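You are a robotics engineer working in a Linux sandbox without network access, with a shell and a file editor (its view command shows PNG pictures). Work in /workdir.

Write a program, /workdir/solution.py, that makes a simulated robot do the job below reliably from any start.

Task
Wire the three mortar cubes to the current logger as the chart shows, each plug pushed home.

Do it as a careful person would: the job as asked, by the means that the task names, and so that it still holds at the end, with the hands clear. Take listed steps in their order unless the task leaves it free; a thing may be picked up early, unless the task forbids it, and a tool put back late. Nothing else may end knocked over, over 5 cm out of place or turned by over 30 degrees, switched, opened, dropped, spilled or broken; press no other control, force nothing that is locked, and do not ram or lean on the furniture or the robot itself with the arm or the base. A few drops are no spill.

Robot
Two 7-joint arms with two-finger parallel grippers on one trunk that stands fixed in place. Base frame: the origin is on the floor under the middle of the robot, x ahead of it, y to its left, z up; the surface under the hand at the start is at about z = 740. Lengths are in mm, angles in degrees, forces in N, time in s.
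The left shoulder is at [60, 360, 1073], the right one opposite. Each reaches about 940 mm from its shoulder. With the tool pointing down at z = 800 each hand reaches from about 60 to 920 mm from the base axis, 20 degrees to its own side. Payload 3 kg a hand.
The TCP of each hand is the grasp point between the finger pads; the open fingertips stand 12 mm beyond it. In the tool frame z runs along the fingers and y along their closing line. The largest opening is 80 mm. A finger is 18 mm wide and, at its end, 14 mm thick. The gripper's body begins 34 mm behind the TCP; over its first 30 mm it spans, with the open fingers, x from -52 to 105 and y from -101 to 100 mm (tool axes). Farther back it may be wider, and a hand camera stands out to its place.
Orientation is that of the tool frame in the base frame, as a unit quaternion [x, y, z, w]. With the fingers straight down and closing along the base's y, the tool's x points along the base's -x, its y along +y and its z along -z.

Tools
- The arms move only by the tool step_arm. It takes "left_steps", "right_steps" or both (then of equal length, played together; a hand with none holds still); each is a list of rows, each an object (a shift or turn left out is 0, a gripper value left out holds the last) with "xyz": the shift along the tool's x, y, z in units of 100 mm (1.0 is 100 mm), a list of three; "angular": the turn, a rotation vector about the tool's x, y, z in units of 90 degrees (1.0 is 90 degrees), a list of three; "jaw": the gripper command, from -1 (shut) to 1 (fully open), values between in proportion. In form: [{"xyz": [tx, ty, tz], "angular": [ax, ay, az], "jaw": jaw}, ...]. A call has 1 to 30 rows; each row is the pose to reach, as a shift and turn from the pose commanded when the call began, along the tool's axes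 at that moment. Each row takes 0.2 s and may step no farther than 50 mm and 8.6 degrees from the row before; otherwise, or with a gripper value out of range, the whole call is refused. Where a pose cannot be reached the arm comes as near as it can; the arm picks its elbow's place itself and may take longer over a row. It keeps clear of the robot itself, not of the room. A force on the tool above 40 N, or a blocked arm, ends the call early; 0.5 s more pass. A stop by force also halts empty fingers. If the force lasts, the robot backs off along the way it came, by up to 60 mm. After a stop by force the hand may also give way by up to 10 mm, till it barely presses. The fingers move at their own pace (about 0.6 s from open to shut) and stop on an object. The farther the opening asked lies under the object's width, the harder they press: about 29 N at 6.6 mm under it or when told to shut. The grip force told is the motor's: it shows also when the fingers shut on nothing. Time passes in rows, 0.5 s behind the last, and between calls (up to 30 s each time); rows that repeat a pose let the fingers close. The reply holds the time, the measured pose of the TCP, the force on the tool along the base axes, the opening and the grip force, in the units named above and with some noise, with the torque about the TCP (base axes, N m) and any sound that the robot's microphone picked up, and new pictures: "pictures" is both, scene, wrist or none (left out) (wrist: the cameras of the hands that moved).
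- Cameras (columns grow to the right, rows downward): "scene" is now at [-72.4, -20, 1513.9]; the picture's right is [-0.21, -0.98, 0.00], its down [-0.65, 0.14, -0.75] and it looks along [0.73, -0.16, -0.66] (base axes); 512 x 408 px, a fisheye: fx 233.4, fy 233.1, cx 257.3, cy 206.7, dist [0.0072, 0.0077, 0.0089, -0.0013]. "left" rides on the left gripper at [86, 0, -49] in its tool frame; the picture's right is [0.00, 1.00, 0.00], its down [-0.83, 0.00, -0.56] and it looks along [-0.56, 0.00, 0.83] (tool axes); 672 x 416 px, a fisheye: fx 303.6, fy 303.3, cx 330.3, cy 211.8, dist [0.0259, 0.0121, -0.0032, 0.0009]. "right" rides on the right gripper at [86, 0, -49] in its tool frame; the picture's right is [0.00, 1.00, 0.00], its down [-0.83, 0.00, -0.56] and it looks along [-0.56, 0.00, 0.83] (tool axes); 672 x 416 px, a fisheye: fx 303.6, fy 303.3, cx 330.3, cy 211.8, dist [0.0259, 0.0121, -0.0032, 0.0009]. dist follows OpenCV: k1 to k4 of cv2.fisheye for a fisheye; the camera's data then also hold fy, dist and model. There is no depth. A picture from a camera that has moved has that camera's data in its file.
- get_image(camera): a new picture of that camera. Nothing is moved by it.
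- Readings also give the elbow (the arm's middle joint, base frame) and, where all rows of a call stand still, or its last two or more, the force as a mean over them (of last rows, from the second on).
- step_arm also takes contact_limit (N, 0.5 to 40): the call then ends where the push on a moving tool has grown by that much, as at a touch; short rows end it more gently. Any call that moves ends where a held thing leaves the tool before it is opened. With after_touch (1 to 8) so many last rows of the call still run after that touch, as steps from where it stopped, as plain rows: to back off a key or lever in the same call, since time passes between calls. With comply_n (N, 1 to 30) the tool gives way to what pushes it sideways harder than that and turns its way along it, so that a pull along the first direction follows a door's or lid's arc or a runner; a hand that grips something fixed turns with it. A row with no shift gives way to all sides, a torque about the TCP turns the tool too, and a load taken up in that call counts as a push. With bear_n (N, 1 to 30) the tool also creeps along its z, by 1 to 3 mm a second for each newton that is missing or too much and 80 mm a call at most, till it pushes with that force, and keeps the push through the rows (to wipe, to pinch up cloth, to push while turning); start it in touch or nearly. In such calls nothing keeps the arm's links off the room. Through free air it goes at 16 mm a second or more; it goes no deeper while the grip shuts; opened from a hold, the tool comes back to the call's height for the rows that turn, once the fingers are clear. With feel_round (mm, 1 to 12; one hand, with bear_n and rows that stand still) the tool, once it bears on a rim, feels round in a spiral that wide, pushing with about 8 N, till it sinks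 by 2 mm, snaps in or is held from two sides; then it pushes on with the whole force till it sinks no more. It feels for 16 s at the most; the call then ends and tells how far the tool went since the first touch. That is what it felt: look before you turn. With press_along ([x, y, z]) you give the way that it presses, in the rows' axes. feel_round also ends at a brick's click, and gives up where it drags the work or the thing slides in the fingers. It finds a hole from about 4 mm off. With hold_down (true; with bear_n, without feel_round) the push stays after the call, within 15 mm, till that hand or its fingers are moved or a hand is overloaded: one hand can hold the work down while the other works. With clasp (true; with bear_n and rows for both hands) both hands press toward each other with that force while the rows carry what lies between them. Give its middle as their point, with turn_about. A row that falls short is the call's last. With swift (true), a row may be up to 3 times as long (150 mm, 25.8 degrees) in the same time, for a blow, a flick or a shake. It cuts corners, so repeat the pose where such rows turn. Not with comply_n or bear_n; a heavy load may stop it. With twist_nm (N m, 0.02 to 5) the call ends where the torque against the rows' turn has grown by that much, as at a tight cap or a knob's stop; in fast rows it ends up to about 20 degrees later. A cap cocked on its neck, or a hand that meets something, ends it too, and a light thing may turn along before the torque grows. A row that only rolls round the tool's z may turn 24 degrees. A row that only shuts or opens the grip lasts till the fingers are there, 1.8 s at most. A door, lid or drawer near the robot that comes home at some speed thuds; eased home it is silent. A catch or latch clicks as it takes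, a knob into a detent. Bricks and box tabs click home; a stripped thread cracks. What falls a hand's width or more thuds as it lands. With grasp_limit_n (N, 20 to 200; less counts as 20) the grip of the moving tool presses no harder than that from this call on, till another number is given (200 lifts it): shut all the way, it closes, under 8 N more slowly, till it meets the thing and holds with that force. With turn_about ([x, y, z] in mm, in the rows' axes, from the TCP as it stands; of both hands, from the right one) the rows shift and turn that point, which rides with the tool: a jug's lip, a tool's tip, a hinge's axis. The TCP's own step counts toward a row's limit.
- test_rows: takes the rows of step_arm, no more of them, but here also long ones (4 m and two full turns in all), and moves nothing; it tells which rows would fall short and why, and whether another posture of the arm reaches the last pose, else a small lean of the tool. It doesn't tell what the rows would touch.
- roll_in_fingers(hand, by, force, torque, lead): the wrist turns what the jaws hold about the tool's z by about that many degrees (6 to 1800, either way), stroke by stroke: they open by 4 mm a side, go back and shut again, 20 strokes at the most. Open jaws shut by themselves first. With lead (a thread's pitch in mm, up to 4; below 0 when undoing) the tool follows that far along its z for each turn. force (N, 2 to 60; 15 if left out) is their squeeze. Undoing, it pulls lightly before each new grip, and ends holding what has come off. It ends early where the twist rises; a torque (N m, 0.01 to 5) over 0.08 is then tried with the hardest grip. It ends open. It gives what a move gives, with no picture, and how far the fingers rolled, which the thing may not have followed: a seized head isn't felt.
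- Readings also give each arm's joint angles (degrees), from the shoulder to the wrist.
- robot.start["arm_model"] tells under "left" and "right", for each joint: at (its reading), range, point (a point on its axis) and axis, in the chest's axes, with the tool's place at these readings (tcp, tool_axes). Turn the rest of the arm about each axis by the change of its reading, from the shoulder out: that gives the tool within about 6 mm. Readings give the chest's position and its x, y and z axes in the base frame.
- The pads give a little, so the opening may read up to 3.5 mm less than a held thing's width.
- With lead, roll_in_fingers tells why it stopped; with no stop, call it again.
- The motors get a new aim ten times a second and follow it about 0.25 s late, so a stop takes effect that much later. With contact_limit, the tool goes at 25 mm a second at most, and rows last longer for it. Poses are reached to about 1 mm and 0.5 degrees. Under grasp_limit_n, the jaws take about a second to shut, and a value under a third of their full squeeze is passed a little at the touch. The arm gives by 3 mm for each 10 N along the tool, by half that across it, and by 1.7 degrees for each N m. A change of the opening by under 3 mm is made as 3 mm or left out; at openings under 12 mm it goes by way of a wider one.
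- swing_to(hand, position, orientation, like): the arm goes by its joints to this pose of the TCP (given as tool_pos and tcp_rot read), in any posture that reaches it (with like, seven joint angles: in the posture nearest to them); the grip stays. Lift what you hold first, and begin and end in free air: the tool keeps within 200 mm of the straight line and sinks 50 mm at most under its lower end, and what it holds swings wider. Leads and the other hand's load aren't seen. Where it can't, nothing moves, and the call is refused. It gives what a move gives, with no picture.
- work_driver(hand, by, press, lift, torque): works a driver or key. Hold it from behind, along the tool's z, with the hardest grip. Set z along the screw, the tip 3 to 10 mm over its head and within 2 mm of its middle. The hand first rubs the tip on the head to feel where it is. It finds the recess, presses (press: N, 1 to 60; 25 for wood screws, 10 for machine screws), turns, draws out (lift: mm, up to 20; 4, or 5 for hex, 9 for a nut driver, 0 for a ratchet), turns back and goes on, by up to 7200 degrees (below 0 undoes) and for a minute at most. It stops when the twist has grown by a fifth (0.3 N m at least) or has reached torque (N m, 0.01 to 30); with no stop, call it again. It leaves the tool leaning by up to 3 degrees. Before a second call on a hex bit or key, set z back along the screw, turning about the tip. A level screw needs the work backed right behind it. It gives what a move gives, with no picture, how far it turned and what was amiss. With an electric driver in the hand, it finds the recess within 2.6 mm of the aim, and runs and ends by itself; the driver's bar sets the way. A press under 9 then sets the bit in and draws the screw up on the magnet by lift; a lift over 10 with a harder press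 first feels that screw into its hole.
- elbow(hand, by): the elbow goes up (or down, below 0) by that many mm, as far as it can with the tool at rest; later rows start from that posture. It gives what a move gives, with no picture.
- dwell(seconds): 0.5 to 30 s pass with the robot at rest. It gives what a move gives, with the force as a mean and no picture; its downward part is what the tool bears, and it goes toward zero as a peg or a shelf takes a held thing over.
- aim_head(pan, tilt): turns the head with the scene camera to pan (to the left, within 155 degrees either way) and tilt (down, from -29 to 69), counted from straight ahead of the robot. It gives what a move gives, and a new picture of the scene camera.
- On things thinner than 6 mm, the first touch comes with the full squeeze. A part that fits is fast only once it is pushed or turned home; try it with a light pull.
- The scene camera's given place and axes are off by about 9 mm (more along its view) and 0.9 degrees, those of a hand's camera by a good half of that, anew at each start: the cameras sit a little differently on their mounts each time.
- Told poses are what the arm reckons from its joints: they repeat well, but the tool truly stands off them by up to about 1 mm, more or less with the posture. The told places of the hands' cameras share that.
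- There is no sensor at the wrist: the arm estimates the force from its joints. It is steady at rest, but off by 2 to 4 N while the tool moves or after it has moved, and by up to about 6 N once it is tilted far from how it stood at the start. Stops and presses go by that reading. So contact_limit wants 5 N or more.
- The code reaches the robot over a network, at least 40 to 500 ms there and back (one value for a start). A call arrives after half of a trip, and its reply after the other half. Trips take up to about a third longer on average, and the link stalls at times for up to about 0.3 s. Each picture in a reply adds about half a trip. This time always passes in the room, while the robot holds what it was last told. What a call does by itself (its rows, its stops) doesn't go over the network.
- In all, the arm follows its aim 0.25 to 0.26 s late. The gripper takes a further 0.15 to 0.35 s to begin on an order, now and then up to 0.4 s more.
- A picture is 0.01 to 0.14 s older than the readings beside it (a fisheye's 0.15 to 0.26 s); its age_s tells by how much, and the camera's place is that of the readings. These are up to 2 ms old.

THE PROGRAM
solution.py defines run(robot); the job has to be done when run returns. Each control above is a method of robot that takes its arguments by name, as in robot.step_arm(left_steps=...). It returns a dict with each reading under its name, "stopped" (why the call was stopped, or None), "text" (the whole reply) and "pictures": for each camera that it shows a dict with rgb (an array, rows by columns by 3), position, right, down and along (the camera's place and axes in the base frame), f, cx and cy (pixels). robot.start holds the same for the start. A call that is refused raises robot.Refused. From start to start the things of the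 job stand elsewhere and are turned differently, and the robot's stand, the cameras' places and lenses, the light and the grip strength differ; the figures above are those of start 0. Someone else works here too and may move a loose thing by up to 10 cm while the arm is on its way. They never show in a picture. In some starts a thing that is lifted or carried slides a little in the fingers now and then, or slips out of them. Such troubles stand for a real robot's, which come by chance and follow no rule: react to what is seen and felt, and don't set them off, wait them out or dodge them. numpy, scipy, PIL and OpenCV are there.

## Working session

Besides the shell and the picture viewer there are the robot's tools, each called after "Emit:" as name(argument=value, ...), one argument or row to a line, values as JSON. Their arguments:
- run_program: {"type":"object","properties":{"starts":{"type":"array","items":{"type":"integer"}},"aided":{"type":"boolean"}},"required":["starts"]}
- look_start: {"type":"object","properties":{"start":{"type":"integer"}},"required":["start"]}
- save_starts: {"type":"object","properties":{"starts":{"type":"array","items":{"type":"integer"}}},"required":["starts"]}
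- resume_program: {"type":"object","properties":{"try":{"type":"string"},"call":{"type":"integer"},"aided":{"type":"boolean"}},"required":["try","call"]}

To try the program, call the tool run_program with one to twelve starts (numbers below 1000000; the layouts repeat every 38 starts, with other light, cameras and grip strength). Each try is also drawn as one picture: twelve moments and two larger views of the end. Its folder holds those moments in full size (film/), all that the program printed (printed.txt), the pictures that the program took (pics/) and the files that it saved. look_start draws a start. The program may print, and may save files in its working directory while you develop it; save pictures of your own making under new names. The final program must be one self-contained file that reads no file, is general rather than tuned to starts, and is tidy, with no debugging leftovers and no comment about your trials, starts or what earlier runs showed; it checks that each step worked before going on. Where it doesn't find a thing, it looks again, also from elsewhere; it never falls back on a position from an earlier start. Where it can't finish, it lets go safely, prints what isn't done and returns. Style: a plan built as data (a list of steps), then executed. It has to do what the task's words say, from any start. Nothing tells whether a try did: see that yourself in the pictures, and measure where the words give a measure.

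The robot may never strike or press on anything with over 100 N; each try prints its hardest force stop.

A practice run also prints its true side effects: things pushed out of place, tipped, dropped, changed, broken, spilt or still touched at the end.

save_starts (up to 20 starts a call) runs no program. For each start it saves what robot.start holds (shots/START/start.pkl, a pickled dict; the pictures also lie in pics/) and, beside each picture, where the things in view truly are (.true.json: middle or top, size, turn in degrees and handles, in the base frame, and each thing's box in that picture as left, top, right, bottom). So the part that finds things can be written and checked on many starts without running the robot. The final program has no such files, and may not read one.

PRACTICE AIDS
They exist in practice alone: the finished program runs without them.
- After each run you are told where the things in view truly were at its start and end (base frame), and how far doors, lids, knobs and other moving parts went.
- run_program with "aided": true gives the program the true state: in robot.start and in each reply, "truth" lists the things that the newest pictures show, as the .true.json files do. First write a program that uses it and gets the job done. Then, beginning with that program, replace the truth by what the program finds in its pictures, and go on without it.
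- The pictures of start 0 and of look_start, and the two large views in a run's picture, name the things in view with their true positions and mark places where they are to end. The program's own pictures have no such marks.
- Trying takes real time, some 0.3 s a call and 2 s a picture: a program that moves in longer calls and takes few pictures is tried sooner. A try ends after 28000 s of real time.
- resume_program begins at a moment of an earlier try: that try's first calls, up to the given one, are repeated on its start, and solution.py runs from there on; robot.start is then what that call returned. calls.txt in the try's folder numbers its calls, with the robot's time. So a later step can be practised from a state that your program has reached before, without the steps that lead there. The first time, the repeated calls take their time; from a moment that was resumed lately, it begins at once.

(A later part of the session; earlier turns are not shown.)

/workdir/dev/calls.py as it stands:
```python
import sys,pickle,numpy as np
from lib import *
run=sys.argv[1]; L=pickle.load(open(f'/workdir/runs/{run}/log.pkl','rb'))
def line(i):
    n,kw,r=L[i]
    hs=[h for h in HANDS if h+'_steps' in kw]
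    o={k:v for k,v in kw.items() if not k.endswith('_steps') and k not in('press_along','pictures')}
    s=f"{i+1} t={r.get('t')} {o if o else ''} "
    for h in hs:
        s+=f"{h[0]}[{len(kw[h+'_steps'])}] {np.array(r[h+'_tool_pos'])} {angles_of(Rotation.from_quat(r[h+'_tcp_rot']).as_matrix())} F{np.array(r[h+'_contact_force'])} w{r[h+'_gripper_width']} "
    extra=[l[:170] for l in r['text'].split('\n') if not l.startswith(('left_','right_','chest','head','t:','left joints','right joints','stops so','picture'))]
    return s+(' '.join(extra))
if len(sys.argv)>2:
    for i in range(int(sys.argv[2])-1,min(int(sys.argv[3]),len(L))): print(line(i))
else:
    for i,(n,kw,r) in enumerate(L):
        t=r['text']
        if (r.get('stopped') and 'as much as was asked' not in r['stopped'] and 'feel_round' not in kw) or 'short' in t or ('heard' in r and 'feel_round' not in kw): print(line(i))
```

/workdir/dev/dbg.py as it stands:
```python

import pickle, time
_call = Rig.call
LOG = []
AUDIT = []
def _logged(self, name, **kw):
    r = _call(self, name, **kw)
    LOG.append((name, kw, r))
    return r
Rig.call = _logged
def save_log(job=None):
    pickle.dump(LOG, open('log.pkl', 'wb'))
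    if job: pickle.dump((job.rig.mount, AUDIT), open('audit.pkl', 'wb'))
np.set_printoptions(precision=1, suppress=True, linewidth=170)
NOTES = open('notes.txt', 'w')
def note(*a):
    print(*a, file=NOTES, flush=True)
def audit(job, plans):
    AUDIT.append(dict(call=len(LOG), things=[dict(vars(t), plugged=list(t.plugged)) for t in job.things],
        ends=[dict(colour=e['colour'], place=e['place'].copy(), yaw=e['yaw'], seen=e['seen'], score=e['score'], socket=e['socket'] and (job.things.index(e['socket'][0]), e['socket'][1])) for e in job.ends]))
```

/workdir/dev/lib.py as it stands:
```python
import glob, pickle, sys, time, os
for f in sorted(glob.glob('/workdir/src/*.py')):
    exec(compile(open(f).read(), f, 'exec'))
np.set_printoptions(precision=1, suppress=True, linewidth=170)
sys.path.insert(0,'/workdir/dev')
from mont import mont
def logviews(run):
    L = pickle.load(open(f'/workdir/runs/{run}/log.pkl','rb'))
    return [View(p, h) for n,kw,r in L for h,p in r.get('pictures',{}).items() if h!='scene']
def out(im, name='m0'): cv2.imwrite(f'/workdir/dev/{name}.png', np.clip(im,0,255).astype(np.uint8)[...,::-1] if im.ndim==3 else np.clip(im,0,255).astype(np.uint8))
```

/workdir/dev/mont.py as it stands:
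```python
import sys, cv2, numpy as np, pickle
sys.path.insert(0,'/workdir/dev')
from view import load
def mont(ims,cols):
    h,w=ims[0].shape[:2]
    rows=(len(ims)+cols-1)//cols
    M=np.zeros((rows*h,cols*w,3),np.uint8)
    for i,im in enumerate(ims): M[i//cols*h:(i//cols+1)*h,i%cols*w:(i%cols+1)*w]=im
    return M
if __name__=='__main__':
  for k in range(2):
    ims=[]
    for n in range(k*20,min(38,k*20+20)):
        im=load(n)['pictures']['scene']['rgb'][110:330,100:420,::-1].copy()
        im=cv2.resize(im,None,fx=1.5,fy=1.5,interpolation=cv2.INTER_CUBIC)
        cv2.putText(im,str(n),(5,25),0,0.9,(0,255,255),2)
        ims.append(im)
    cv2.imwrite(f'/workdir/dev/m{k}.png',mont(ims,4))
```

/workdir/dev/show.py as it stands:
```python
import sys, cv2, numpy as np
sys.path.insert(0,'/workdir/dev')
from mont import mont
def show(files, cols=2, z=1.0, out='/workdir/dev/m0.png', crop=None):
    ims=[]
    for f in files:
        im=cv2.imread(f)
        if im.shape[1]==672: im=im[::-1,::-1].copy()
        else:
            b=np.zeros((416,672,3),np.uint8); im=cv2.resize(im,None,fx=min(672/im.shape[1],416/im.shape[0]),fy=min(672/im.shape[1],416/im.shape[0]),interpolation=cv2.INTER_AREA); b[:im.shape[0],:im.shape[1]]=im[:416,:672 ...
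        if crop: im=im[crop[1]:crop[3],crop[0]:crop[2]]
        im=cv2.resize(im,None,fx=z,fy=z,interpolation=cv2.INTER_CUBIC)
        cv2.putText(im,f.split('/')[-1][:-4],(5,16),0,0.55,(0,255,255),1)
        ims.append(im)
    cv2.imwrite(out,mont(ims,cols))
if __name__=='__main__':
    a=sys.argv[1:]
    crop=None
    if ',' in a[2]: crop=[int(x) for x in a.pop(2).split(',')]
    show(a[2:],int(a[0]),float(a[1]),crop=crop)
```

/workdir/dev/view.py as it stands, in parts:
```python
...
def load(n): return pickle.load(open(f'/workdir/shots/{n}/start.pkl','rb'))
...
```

```bash
cd /workdir/dev && python3 - <<'E'
from lib import *
np.set_printoptions(precision=0, suppress=True, linewidth=200)
L=pickle.load(open('/workdir/runs/009_start5/log.pkl','rb'))
for i,(n,kw,r) in enumerate(L[:76]):
    if 'right_steps' in kw and 'contact_limit' not in kw and r['right_tool_pos'][2]>870: print(i+1,np.array(r['right_tool_pos']),np.array(r['right_joint angles']),np.array(r['right_elbow']), 'BLOCK' if 'leant' in r['text'] else '')
L=pickle.load(open('/workdir/runs/009_start0/log.pkl','rb'))
print()
for i,(n,kw,r) in enumerate(L):
    if 'left_steps' in kw and 'right_steps' in kw and i%2==0: print(i+1,np.array(r['left_joint angles']),np.array(r['left_elbow']),np.array(r['right_joint angles']),np.array(r['right_elbow']))
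E
python3 calls.py 009_start7 19 24;  python3 calls.py 009_start10 44 49; python3 calls.py 009_start0 239 243;python3 calls.py 009_start0 285 289; cd ..; python3 dev/show.py 2 1.4 runs/009_start5/pics/000_scene.png runs/009_start0/pics/000_scene.png
```

```text
1 [ 479. -160.  980.] [  2. -14.  24. 156. -21.  15.  45.] [  57. -326. 1398.] 
2 [ 568. -293.  890.] [ -2.  11.   9. 135.  -3.  34.  10.] [ 201. -351. 1368.] 
3 [567. -73. 890.] [ 15.  21.  14. 120.  -8.  40.  35.] [ 236. -290. 1340.] 
4 [ 548. -183.  885.] [ -5.  11.  23. 143.  -0.  12. -17.] [ 196. -338. 1369.] 
5 [ 548. -213.  890.] [  9.  10.   8. 136.  -2.  34.  53.] [ 194. -328. 1369.] 
6 [ 528. -193.  900.] [-24.   9.  49. 146.  63.   5. -42.] [ 177. -344. 1377.] 
7 [ 400. -470. 1000.] [-47. -32.  30. 158.  20.  53. -33.] [  17. -252. 1378.] 
9 [ 570. -188.  999.] [-36.  22.  58. 111. -12.  75.  28.] [ 229. -396. 1350.] 
10 [ 399. -471. 1000.] [-49. -33.  32. 158.  21.  53. -34.] [  19. -246. 1376.] 
35 [ 668. -258.  905.] [-36.  28.  45. 122. -68.  28.  75.] [ 256. -430. 1325.] 
36 [ 610. -266.  905.] [-52.  30.  62. 126. -43.  41.  39.] [ 234. -466. 1328.] 
41 [ 667. -270.  905.] [-37.  27.  44. 124. -67.  24.  69.] [ 252. -432. 1327.] 
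42 [ 610. -276.  905.] [-51.  27.  60. 128. -40.  39.  36.] [ 229. -457. 1335.] 
47 [ 669. -276.  904.] [-37.  27.  42. 124. -66.  22.  64.] [ 252. -434. 1327.] 
48 [ 612. -281.  905.] [-51.  27.  59. 127. -38.  39.  34.] [ 229. -455. 1336.] 
53 [ 671. -284.  905.] [-37.  27.  42. 124. -64.  20.  60.] [ 250. -435. 1328.] 
54 [ 614. -286.  906.] [-50.  26.  58. 127. -37.  39.  33.] [ 228. -452. 1337.] 
59 [662. -59. 905.] [-10.  34.  40. 110. -65.  34.  76.] [ 297. -349. 1298.] 
60 [606. -28. 905.] [-14.  38.  51. 108. -43.  49.  59.] [ 303. -355. 1291.] 
61 [ 484. -283.  959.] [-106.   24.  115.  148.  -33.   45.   35.] [ 105. -475. 1375.] BLOCK
67 [ 468. -300.  959.] [-113.   25.  121.  151.  -35.   47.   33.] [  87. -475. 1377.] BLOCK
69 [ 582. -191. 1000.] [-109.  -27.  118.  107.   26.   80.   -2.] [ 186. -216. 1338.] 
70 [ 486. -337. 1000.] [-110.   26.  116.  140.  -25.   64.   23.] [  94. -485. 1373.] BLOCK
72 [ 484. -339.  999.] [-110.   26.  116.  140.  -25.   64.   23.] [  93. -484. 1373.] BLOCK

1 [  7. -13.  18. 155. -25.  16.  48.] [  62.  334. 1399.] [ -2. -14.  28. 156. -17.  15.  43.] [  55. -321. 1397.]
3 [ -5.  10.  21. 136.  -6.  34.  21.] [ 195.  342. 1370.] [ 10.  18.  16. 125.  -8.  38.  31.] [ 226. -307. 1349.]
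5 [ 12.  16.  16. 128.  -7.  37.  68.] [ 215.  305. 1355.] [  4.   9.   8. 138.  -3.  33.  50.] [ 188. -339. 1373.]
9 [ 37.  19. -12. 101.  12.  77.  20.] [ 215.  265. 1344.] [-28.  14.  43. 113.  -5.  74.  18.] [ 207. -375. 1364.]
39 [14. 23. 12. 97.  3. 77. 25.] [ 245.  295. 1334.] [-23.  17.  38. 108.  -6.  75.  18.] [ 224. -374. 1355.]
49 [20. 22.  5. 97.  6. 77. 24.] [ 240.  285. 1335.] [-23.  18.  38. 108.  -6.  76.  18.] [ 226. -374. 1354.]
63 [ 36.  23. -13.  96.  12.  79.  19.] [ 230.  258. 1333.] [-22.  17.  38. 108.  -6.  76.  17.] [ 224. -374. 1355.]
93 [ 41.  23. -18.  96.  14.  79.  18.] [ 227.  251. 1332.] [-12.  16.  26. 108.  -3.  75.  15.] [ 221. -358. 1357.]
107 [ 41.  23. -19.  96.  15.  79.  18.] [ 226.  251. 1332.] [-13.  16.  27. 108.  -3.  75.  15.] [ 220. -358. 1358.]
147 [ 44.  24. -22.  95.  16.  80.  17.] [ 227.  244. 1329.] [ 13.  14.  -1. 108.   4.  75.  10.] [ 214. -326. 1359.]
175 [ 48.  25. -27.  95.  18.  80.  16.] [ 223.  235. 1327.] [-13.  16.  27. 108.  -3.  76.  16.] [ 223. -359. 1356.]
189 [ 49.  24. -28.  97.  18.  79.  16.] [ 216.  238. 1332.] [-14.  15.  28. 110.  -3.  75.  15.] [ 216. -360. 1360.]
203 [ 67.  31. -50.  96.  28.  83.   9.] [ 200.  194. 1317.] [-13.  15.  27. 110.  -2.  75.  15.] [ 216. -357. 1360.]
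233 [ 66.  33. -52.  94.  30.  84.   7.] [ 205.  189. 1310.] [ 73.  35. -72. 106.  33.  84. -10.] [ 195. -189. 1317.]
247 [ 70.  34. -56.  95.  32.  85.   6.] [ 199.  179. 1307.] [ 69.  30. -66. 106.  28.  82.  -7.] [ 197. -213. 1330.]
269 [ 70.  36. -56.  94.  33.  86.   6.] [ 200.  177. 1304.] [ 65.  26. -60. 107.  24.  80.  -4.] [ 198. -230. 1339.]
291 [ 155.  -40. -117.   95.  -24.   82.   43.] [ 300.  390. 1293.] [ 61.  24. -55. 107.  21.  79.  -3.] [ 201. -243. 1343.]
307 [ 155.  -40. -117.   95.  -24.   82.   44.] [ 300.  390. 1293.] [ 68.  28. -64. 107.  27.  81.  -6.] [ 198. -219. 1333.]
313 [147. -60. -97.  93. -45.  93.  56.] [ 340.  442. 1221.] [ 67.  28. -63. 106.  26.  81.  -6.] [ 198. -219. 1333.]
315 [ 55. -75. -66. 153. -62.  87.  30.] [ -47.  647. 1187.] [ 122.   37. -139.  157.   28.   56.  -40.] [  33. -214. 1364.]
19 t=55.4  l[13] [723.6 156.8 865.3] [-8.1 24.7 -0.2] F[ 0.7 -2.7 -1.6] w0.0 
20 t=56.9  l[3] [743.3 158.4 806.1] [-7.9 24.7 -0.3] F[ 0.8 -2.7  0.5] w0.0 
21 t=63.6 {'contact_limit': 23} l[30] [794.7 148.1 802. ] [-7.8 23.9 -0.2] F[-21.9  -2.5  -0.3] w0.0 
22 t=65.0 {'contact_limit': 23} l[30] [794.6 142.  804.3] [-7.7 23.7 -0.4] F[-5.2 -3.4  1.3] w9.4 stopped in row 4 (left hand): the force on the tool passed its limit at 251 N (the readings are from after the stop); the commanded pose is now the measured one
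23 t=66.5  l[4] [771.9 148.1 804. ] [-7.8 23.9 -0.5] F[-0.4 -1.2 -0.8] w0.0 
24 t=67.8  l[3] [771.6 147.1 903.7] [-7.8 23.6 -0.4] F[ 0.5 -1.3 -3.2] w0.0 
44 t=116.8  r[11] [ 399.5 -469.5  999.8] [0.1 0.2 0.1] F[0.7 1.2 0.2] w80.0 
45 t=120.0  l[12] [589.7 151.3 867.2] [-4.1 24.8  0.3] F[ 0.2  1.5 -1.4] w0.0 
46 t=121.8  l[3] [610.4 151.4 807.2] [-4.1 24.8  0.3] F[ 2.1  1.  -1.4] w0.0 
47 t=127.4 {'contact_limit': 23} l[30] [647.1 146.8 808.2] [-3.8 24.3  0.4] F[-6.3  5.5 -0.1] w0.6 stopped in row 24 (left hand): the force on the tool passed its limit at 142 N (the readings are from after the stop); the commanded pose is now the measured one
48 t=129.2  l[4] [622.5 147.1 809.3] [-4.2 24.4  0.4] F[-0.2  2.3 -0.9] w0.0 
49 t=130.7  l[3] [621.8 146.9 905.3] [-4.1 24.2  0.4] F[ 1.7  2.2 -1.6] w0.0 
239 t=617.8  r[19] [ 479.2 -189.3  813.4] [104.   10.1  -0. ] F[ 0.2 -1.1  0.6] w22.2 
240 t=619.2  r[3] [ 479.7 -189.   770.9] [104.   10.1  -0. ] F[ 0.  -0.7  2.5] w22.2 
241 t=621.5 {'contact_limit': 5} r[9] [ 479.8 -188.7  754.4] [104.   10.1  -0. ] F[ 0.4 -1.6  1.8] w22.2 stopped in row 9 (right hand): the force on the tool passed its limit at 40 N (the readings are from after the stop); the commanded pose is now the measured one
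242 t=622.6  r[2] [ 479.8 -188.7  754.4] [104.   10.1  -0. ] F[ 0.4 -1.6  1.7] w22.2 
243 t=624.7  r[5] [ 479.6 -189.2  754.4] [104.   10.   -0.1] F[ 0.6 -1.6  1.1] w4.7 
285 t=725.4 {'contact_limit': 5} r[9] [ 479.8 -176.5  754.3] [109.5   9.8  -0.1] F[ 0.2 -1.4  1.6] w22.2 stopped in row 9 (right hand): the force on the tool changed by as much as was asked; the commanded pose now lies on the row's line, as far along as the tool got
286 t=726.5  r[2] [ 479.3 -177.1  754.1] [109.5   9.8  -0.1] F[ 0.6 -1.1  0.8] w22.2 
287 t=728.6  r[5] [ 479.3 -177.1  754.1] [109.5   9.8  -0.2] F[ 0.5 -1.3  0.8] w3.5 
288 t=729.6  r[5] [ 478.3 -177.3  754.4] [109.3  10.    0.4] F[ 0.5 -0.5  0.4] w16.0 stopped in row 1 (right hand): the force on the tool passed its limit at 67 N (the readings are from after the stop); the commanded pose is now the measured one
289 t=731.2  r[4] [ 478.2 -177.1  804.2] [109.3  10.    0.4] F[ 0.4 -1.3 -0.4] w6.6 
```

View /workdir/runs/009_start5/film.png

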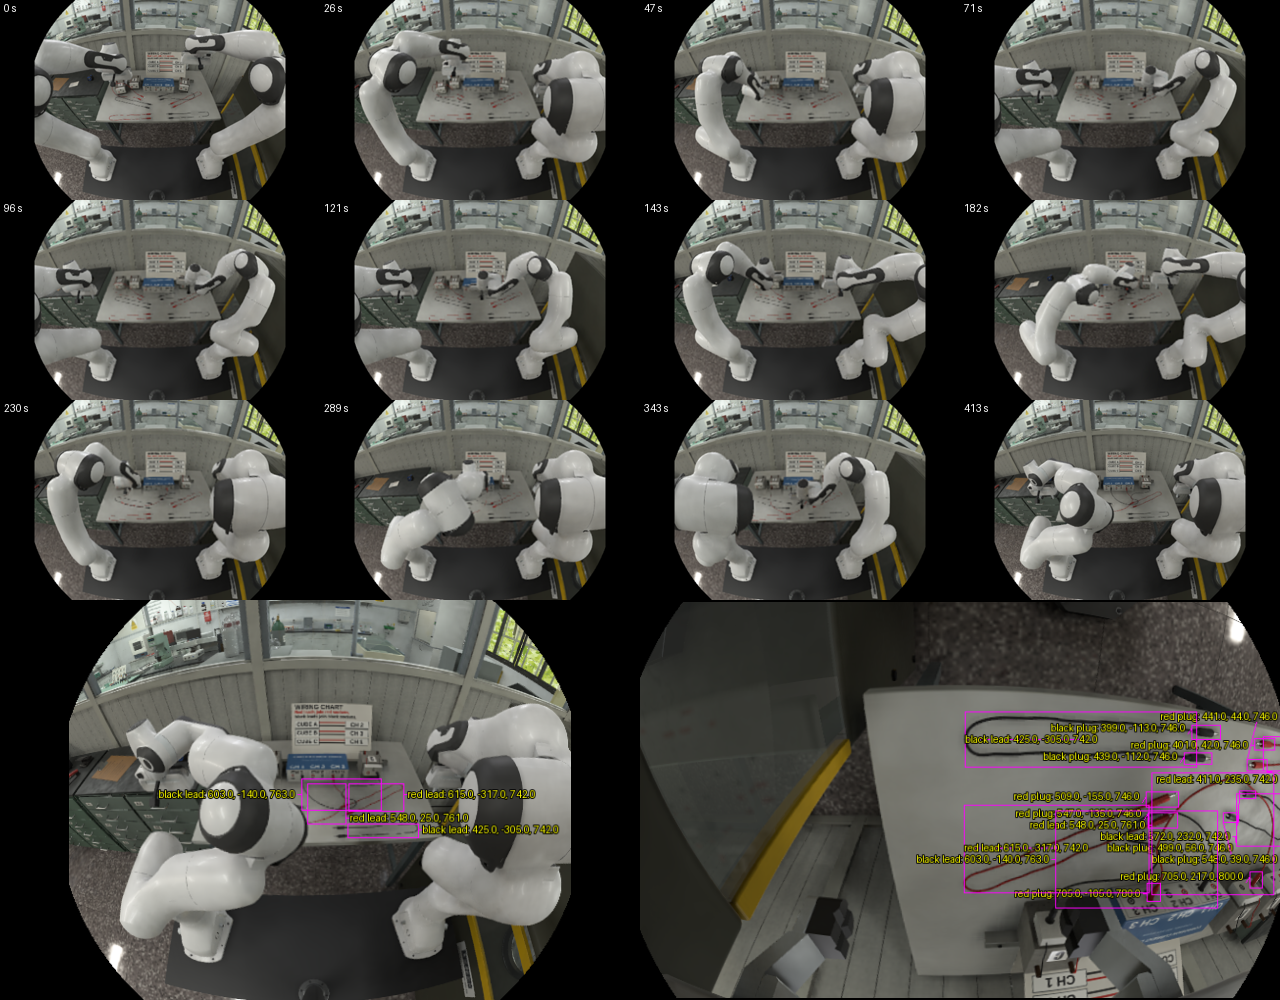

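```bash
cd /workdir && ls -la . src dev runs | head -120 && cat build.sh && wc -l src/* dev/*.py
```

```text
.:
total 100
drwxr-xr-x  9 agent agent  4096 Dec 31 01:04 .
drwxr-xr-x 22 root  root   4096 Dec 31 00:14 ..
drwxr-xr-x  2 agent agent  4096 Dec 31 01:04 __pycache__
-rwxr-xr-x  1 agent agent   100 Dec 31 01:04 build.sh
drwxr-xr-x  2 agent agent  4096 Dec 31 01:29 dev
drwxr-xr-x  2 agent agent  4096 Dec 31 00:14 pics
drwxr-xr-x 33 agent agent  4096 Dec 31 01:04 runs
drwxr-xr-x 40 agent agent  4096 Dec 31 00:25 shots
-rw-r--r--  1 agent agent 60503 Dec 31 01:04 solution.py
drwxr-xr-x  2 agent agent  4096 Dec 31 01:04 src
drwxr-xr-x  3 agent agent  4096 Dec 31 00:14 start0

dev:
total 10848
drwxr-xr-x 2 agent agent    4096 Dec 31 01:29 .
drwxr-xr-x 9 agent agent    4096 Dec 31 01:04 ..
-rw-r--r-- 1 agent agent    1619 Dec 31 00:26 base.py
-rw-r--r-- 1 agent agent     618 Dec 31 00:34 cal0.pkl
-rw-r--r-- 1 agent agent     618 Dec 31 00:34 cal17.pkl
-rw-r--r-- 1 agent agent     666 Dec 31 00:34 cal19.pkl
-rw-r--r-- 1 agent agent     618 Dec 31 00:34 cal25.pkl
-rw-r--r-- 1 agent agent     618 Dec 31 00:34 cal31.pkl
-rw-r--r-- 1 agent agent     618 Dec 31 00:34 cal5.pkl
-rw-r--r-- 1 agent agent     618 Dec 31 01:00 cal8_0.pkl
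-rw-r--r-- 1 agent agent     618 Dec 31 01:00 cal8_1.pkl
-rw-r--r-- 1 agent agent     618 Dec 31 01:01 cal8_10.pkl
-rw-r--r-- 1 agent agent     618 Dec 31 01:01 cal8_11.pkl
-rw-r--r-- 1 agent agent     618 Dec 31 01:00 cal8_2.pkl
-rw-r--r-- 1 agent agent     618 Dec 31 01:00 cal8_3.pkl
-rw-r--r-- 1 agent agent     618 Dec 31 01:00 cal8_4.pkl
-rw-r--r-- 1 agent agent     618 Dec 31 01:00 cal8_5.pkl
-rw-r--r-- 1 agent agent     618 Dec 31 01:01 cal8_6.pkl
-rw-r--r-- 1 agent agent     618 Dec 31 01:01 cal8_7.pkl
-rw-r--r-- 1 agent agent     618 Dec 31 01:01 cal8_8.pkl
-rw-r--r-- 1 agent agent     618 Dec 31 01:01 cal8_9.pkl
-rw-r--r-- 1 agent agent    1097 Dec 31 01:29 calls.py
-rw-r--r-- 1 agent agent    1355 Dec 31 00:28 cam.py
-rw-r--r-- 1 agent agent     807 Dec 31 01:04 dbg.py
-rw-r--r-- 1 agent agent     979 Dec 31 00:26 e1.py
-rw-r--r-- 1 agent agent    1957 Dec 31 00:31 e2.py
-rw-r--r-- 1 agent agent    2903 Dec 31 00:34 e3.py
-rw-r--r-- 1 agent agent    1531 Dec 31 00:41 e4.py
-rw-r--r-- 1 agent agent    3159 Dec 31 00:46 e5.py
-rw-r--r-- 1 agent agent    1309 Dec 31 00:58 e6.py
-rw-r--r-- 1 agent agent     588 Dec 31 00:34 lib.py
-rw-r--r-- 1 agent agent 1287286 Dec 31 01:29 m0.png
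-rw-r--r-- 1 agent agent 4187698 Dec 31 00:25 m1.png
-rw-r--r-- 1 agent agent     696 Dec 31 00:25 mont.py
-rw-r--r-- 1 agent agent     935 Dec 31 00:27 show.py
-rw-r--r-- 1 agent agent     382 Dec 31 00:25 t1.py
-rw-r--r-- 1 agent agent     247 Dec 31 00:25 t2.py
-rw-r--r-- 1 agent agent    1206 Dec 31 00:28 t3.py
-rw-r--r-- 1 agent agent    1079 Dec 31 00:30 t4.py
-rw-r--r-- 1 agent agent    1409 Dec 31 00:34 t5.py
-rw-r--r-- 1 agent agent    1771 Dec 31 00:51 t6.py
-rw-r--r-- 1 agent agent     743 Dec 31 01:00 t7.py
-rw-r--r-- 1 agent agent     386 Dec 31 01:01 t8.py
-rw-r--r-- 1 agent agent 2145496 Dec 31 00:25 v_left.png
-rw-r--r-- 1 agent agent 1614014 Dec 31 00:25 v_right.png
-rw-r--r-- 1 agent agent 1690678 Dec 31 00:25 v_scene.png
-rw-r--r-- 1 agent agent     387 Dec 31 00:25 view.py

runs:
total 132
drwxr-xr-x 33 agent agent 4096 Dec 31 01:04 .
drwxr-xr-x  9 agent agent 4096 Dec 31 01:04 ..
drwxr-xr-x  4 agent agent 4096 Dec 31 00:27 003_start0
drwxr-xr-x  4 agent agent 4096 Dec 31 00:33 004_start0
drwxr-xr-x  4 agent agent 4096 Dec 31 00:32 004_start17
drwxr-xr-x  4 agent agent 4096 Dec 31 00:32 004_start19
drwxr-xr-x  4 agent agent 4096 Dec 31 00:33 004_start25
drwxr-xr-x  4 agent agent 4096 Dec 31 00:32 004_start31
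drwxr-xr-x  4 agent agent 4096 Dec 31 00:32 004_start5
drwxr-xr-x  4 agent agent 4096 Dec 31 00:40 005_start0
drwxr-xr-x  4 agent agent 4096 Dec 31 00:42 006_start17
drwxr-xr-x  4 agent agent 4096 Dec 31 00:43 006_start5
drwxr-xr-x  4 agent agent 4096 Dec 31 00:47 007_start0
drwxr-xr-x  4 agent agent 4096 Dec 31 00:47 007_start19
drwxr-xr-x  4 agent agent 4096 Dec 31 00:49 007_start26
drwxr-xr-x  4 agent agent 4096 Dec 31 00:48 007_start31
drwxr-xr-x  4 agent agent 4096 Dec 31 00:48 007_start4
drwxr-xr-x  4 agent agent 4096 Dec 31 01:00 008_start0
drwxr-xr-x  4 agent agent 4096 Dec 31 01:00 008_start1
drwxr-xr-x  4 agent agent 4096 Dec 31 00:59 008_start10
drwxr-xr-x  4 agent agent 4096 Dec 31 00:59 008_start11
drwxr-xr-x  4 agent agent 4096 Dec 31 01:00 008_start2
drwxr-xr-x  4 agent agent 4096 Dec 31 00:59 008_start3
drwxr-xr-x  4 agent agent 4096 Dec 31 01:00 008_start4
drwxr-xr-x  4 agent agent 4096 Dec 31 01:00 008_start5
drwxr-xr-x  4 agent agent 4096 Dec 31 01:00 008_start6
drwxr-xr-x  4 agent agent 4096 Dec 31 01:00 008_start7
drwxr-xr-x  4 agent agent 4096 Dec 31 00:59 008_start8
drwxr-xr-x  4 agent agent 4096 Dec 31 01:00 008_start9
drwxr-xr-x  4 agent agent 4096 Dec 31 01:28 009_start0
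drwxr-xr-x  4 agent agent 4096 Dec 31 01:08 009_start10
drwxr-xr-x  4 agent agent 4096 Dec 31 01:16 009_start5
drwxr-xr-x  4 agent agent 4096 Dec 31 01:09 009_start7

src:
total 80
drwxr-xr-x 2 agent agent  4096 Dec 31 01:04 .
drwxr-xr-x 9 agent agent  4096 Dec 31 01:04 ..
-rw-r--r-- 1 agent agent  4418 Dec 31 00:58 a_head.py
-rw-r--r-- 1 agent agent  6247 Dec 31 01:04 b_rig.py
-rw-r--r-- 1 agent agent 10846 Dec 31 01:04 c_sockets.py
-rw-r--r-- 1 agent agent 10495 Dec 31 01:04 d_plugs.py
-rw-r--r-- 1 agent agent  4864 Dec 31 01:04 f_grips.py
-rw-r--r-- 1 agent agent 22826 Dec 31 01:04 g_job.py
#!/bin/sh
cd /workdir && cat src/*.py dev/dbg.py > solution.py && python3 -m py_compile solution.py
  114 src/a_head.py
  123 src/b_rig.py
  207 src/c_sockets.py
  209 src/d_plugs.py
   98 src/f_grips.py
  418 src/g_job.py
   34 dev/base.py
   18 dev/calls.py
   27 dev/cam.py
   20 dev/dbg.py
   22 dev/e1.py
   37 dev/e2.py
   41 dev/e3.py
   21 dev/e4.py
   55 dev/e5.py
   26 dev/e6.py
   10 dev/lib.py
   18 dev/mont.py
   20 dev/show.py
   11 dev/t1.py
    7 dev/t2.py
   27 dev/t3.py
   22 dev/t4.py
   21 dev/t5.py
   31 dev/t6.py
   12 dev/t7.py
   10 dev/t8.py
    8 dev/view.py
 1667 total
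```

```bash
cd /workdir && cat src/a_head.py src/b_rig.py
```

```text
import functools
import itertools
import math

import cv2
import numpy as np
from scipy import ndimage, optimize
from scipy.spatial.transform import Rotation

HANDS = ("left", "right")
SIDE = {"left": 1.0, "right": -1.0}
TABLE_Z = 740.0
UP = np.array([0.0, 0.0, 1.0])


# ---------------------------------------------------------------- geometry

def unit(v):
    v = np.asarray(v, float)
    return v / np.maximum(np.linalg.norm(v, axis=-1, keepdims=True), 1e-9)


def heading(yaw):
    """The level direction that is turned by yaw degrees from the base's x."""
    return np.array([math.cos(math.radians(yaw)), math.sin(math.radians(yaw)), 0.0])


def yaw_of(v):
    return math.degrees(math.atan2(v[1], v[0]))


def wrap(angle):
    return (angle + 180.0) % 360.0 - 180.0


def tool_axes(yaw=0.0, tilt=0.0, roll=0.0):
    """Fingers down, facing along yaw with the camera behind; tilt puts the fingertips ahead."""
    return Rotation.from_euler("ZYX", [yaw, -tilt, roll], degrees=True).as_matrix() @ np.diag([-1.0, 1.0, -1.0])


def angles_of(axes):
    yaw, pitch, roll = Rotation.from_matrix(axes @ np.diag([-1.0, 1.0, -1.0])).as_euler("ZYX", degrees=True)
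    return np.array([yaw, -pitch, roll])


class View:
    """A fisheye picture with its camera; mount is the correction of the camera's seat (mm, radians)."""

    def __init__(self, data, hand=None, mount=None):
        self.hand = hand
        self.rgb = np.ascontiguousarray(data["rgb"])
        u, _, v = np.linalg.svd(np.array([data["right"], data["down"], data["along"]], float).T)
        self.told = (np.array(data["position"], float), u @ v)
        self.f = np.array([data["f"], data["fy"]], float)
        self.c = np.array([data["cx"], data["cy"]], float)
        self.k = np.array(data["dist"], float)
        self.seat(np.zeros(6) if mount is None else mount)

    def seat(self, mount):
        position, axes = self.told
        self.position = position + axes @ mount[:3]
        self.axes = axes @ Rotation.from_rotvec(mount[3:]).as_matrix()

    def rings(self):
        return find_rings(self)

    def _stretch(self, angle):
        a = angle * angle
        return 1 + a * (self.k[0] + a * (self.k[1] + a * (self.k[2] + a * self.k[3])))

    def project(self, points):
        q = (np.asarray(points, float) - self.position) @ self.axes
        radius = np.maximum(np.hypot(q[..., 0], q[..., 1]), 1e-9)
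        angle = np.arctan2(radius, q[..., 2])
        return q[..., :2] * (angle * self._stretch(angle) / radius)[..., None] * self.f + self.c

    def ray(self, pixels):
        m = (np.asarray(pixels, float) - self.c) / self.f
        bent = np.maximum(np.linalg.norm(m, axis=-1), 1e-9)
        angle = bent
        for _ in range(8):
            angle = bent / self._stretch(angle)
        return np.concatenate([m * (np.sin(angle) / bent)[..., None], np.cos(angle)[..., None]], -1) @ self.axes.T

    def meet(self, pixels, point, normal):
        """Where the pixels' rays meet a plane."""
        rays = self.ray(pixels)
        return self.position + rays * (((point - self.position) @ normal) / (rays @ normal))[..., None]

    def inside(self, pixels, margin=2.0):
        height, width = self.rgb.shape[:2]
        x, y = pixels[..., 0], pixels[..., 1]
        in_circle = np.hypot(x - self.c[0], y - self.c[1]) < 0.5 * width - 12.0
        return in_circle & (x > margin) & (y > margin) & (x < width - 1 - margin) & (y < height - 1 - margin)

    def behind_fingers(self, points):
        """Whether points lie in the part of the picture that the hand's own fingers can cover."""
        pixels = self.project(points) - self.c
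        aside = np.abs(pixels[..., 0])
        return (pixels[..., 1] > 78.0 + 1.4 * np.maximum(aside - 190.0, 0.0))

    def sample(self, points):
        """The colours seen at a 2-D array of points, and which of the points are in the picture."""
        pixels = self.project(points).astype(np.float32)
        colours = cv2.remap(self.rgb.astype(np.float32), pixels[..., 0], pixels[..., 1], cv2.INTER_LINEAR,
                            borderMode=cv2.BORDER_REPLICATE)
        return colours, self.inside(pixels)


def grid(origin, row_step, column_step, rows, columns):
    return (np.asarray(origin, float) + np.arange(rows)[:, None, None] * np.asarray(row_step, float)
            + np.arange(columns)[None, :, None] * np.asarray(column_step, float))


# ---------------------------------------------------------------- motion

REACH = 793.0                   # of the wrist from the shoulder, on the level, with the fingers at the table
WRIST_MIDDLE = 45.0             # the middle of the wrist's range of yaw, against the arm's own bearing


class Rig:
    """The robot with its latest readings; poses are (position, (yaw, tilt, roll)) in the base frame."""

    def __init__(self, robot):
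        self.robot = robot
        self.state = robot.start
        self.mount = {hand: np.zeros(6) for hand in HANDS}
        self.shoulder = {hand: np.add(robot.start["chest position"], robot.start["arm_model"][hand]["point"][1])
                         for hand in HANDS}
        self.aim = {hand: (self.position(hand), self.axes(hand)) for hand in HANDS}

    def call(self, name, **arguments):
        reply = getattr(self.robot, name)(**arguments)
        if "left_tool_pos" in reply:
            self.state = reply
        return reply

    def position(self, hand):
        return np.array(self.state[hand + "_tool_pos"], float)

    def axes(self, hand):
        return Rotation.from_quat(self.state[hand + "_tcp_rot"]).as_matrix()

    def angles(self, hand):
        """The commanded yaw, tilt and roll, with the yaw counted as far round as the wrist has turned."""
        position, axes = self.aim[hand]
        angles = angles_of(axes)
        angles[0] = self.wrist_yaw(hand, position, angles[0])
        return angles

    def wrist_yaw(self, hand, position, yaw):
        """The count of a yaw that lies within the wrist's range."""
        middle = yaw_of(position - self.shoulder[hand]) + WRIST_MIDDLE
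        return middle + wrap(yaw - middle)

    def spare_reach(self, hand, position, angles):
        wrist = position - 160.0 * tool_axes(*angles)[:, 2]
        return REACH - np.linalg.norm((wrist - self.shoulder[hand])[:2])

    def width(self, hand):
        return float(self.state[hand + "_gripper_width"])

    def force(self, hand):
        return np.array(self.state[hand + "_contact_force"], float)

    def _poses(self, paths, step):
        """Poses a row apart along the hands' paths, leg by leg together; what is None stays as it was."""
        now = {hand: (self.aim[hand][0], self.angles(hand)) for hand in paths}
        poses = {hand: [] for hand in paths}
        for leg in itertools.zip_longest(*paths.values(), fillvalue=(None, None)):
            goals = {hand: [old if new is None else np.asarray(new, float) for old, new in zip(now[hand], goal)]
                     for hand, goal in zip(paths, leg)}
            count = max(max(1, math.ceil(np.linalg.norm(goals[hand][0] - now[hand][0]) / step),
                            math.ceil(np.linalg.norm(goals[hand][1] - now[hand][1]) / 7.5)) for hand in paths)
            for hand, share in itertools.product(paths, np.arange(1, count + 1) / count):
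                position, angles = (old + share * (new - old) for old, new in zip(now[hand], goals[hand]))
                poses[hand].append((position, tool_axes(*angles)))
            now = goals
        return poses

    def _rows(self, hand, poses, opening):
        position, axes = self.aim[hand]
        rows = [{"xyz": ((goal - position) @ axes / 100.0).tolist(),
                 "angular": (Rotation.from_matrix(axes.T @ turned).as_rotvec(degrees=True) / 90.0).tolist()}
                for goal, turned in poses]
        return rows if opening is None else [dict(row, jaw=opening / 40.0 - 1.0) for row in rows]

    def _follow(self, hand, pose, lost):
        """Keeps track of the commanded pose, which rows count from, leaning on the measured one."""
        position, axes = pose
        share = 1.0 if lost else 0.3 if np.linalg.norm(self.force(hand)) < 5.0 else 0.0
        if share and np.linalg.norm(self.position(hand) - position) > 3.0:
            share = 1.0
        slip = Rotation.from_matrix(axes.T @ self.axes(hand)).as_rotvec()
        self.aim[hand] = (position + share * (self.position(hand) - position),
                          axes @ Rotation.from_rotvec(share * slip).as_matrix())

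    def go(self, paths, step=42.0, opening=None, rest=0, look=False, **options):
        """Moves one or both hands along their paths, then rests for some rows; gives the last reply."""
        poses = self._poses(paths, step)
        count = max(map(len, poses.values())) + rest + (1 if look else 0)
        poses = {hand: some + some[-1:] * (count - len(some)) for hand, some in poses.items()}
        turning = any(turn is not None for path in paths.values() for _, turn in path)
        size = 20 if turning else 30
        for first in range(0, count, size):
            part = {hand: some[first:first + size] for hand, some in poses.items()}
            rows = {hand + "_steps": self._rows(hand, some, opening) for hand, some in part.items()}
            pictures = "wrist" if look and first + size >= count else "none"
            reply = self.call("step_arm", pictures=pictures, **rows, **options)
            for hand, some in part.items():
                self._follow(hand, some[-1], lost=bool(reply["stopped"]) or "bear_n" in options)
            if reply["stopped"]:
                break
        return reply

    def move(self, hand, position=None, angles=None, **options):
        return self.go({hand: [(position, angles)]}, **options)

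    def shift(self, hand, by, **options):
        return self.move(hand, self.aim[hand][0] + by, **options)

    def press(self, hand, along, force, rows, **options):
        """Lets the tool creep along a direction till it bears with that force."""
        along = (unit(along) @ self.aim[hand][1]).tolist()
        return self.move(hand, rest=rows - 1, bear_n=force, press_along=along, **options)

    def view(self, hand, reply=None):
        if reply is None or hand not in reply["pictures"]:
            reply = self.call("get_image", camera=hand)
        return View(reply["pictures"][hand], hand, self.mount[hand])

    def look(self, poses, **options):
        """Brings hands to their poses and gives their cameras' views."""
        reply = self.go({hand: [pose] for hand, pose in poses.items()}, look=True, **options)
        return [self.view(hand, reply) for hand in poses]
```

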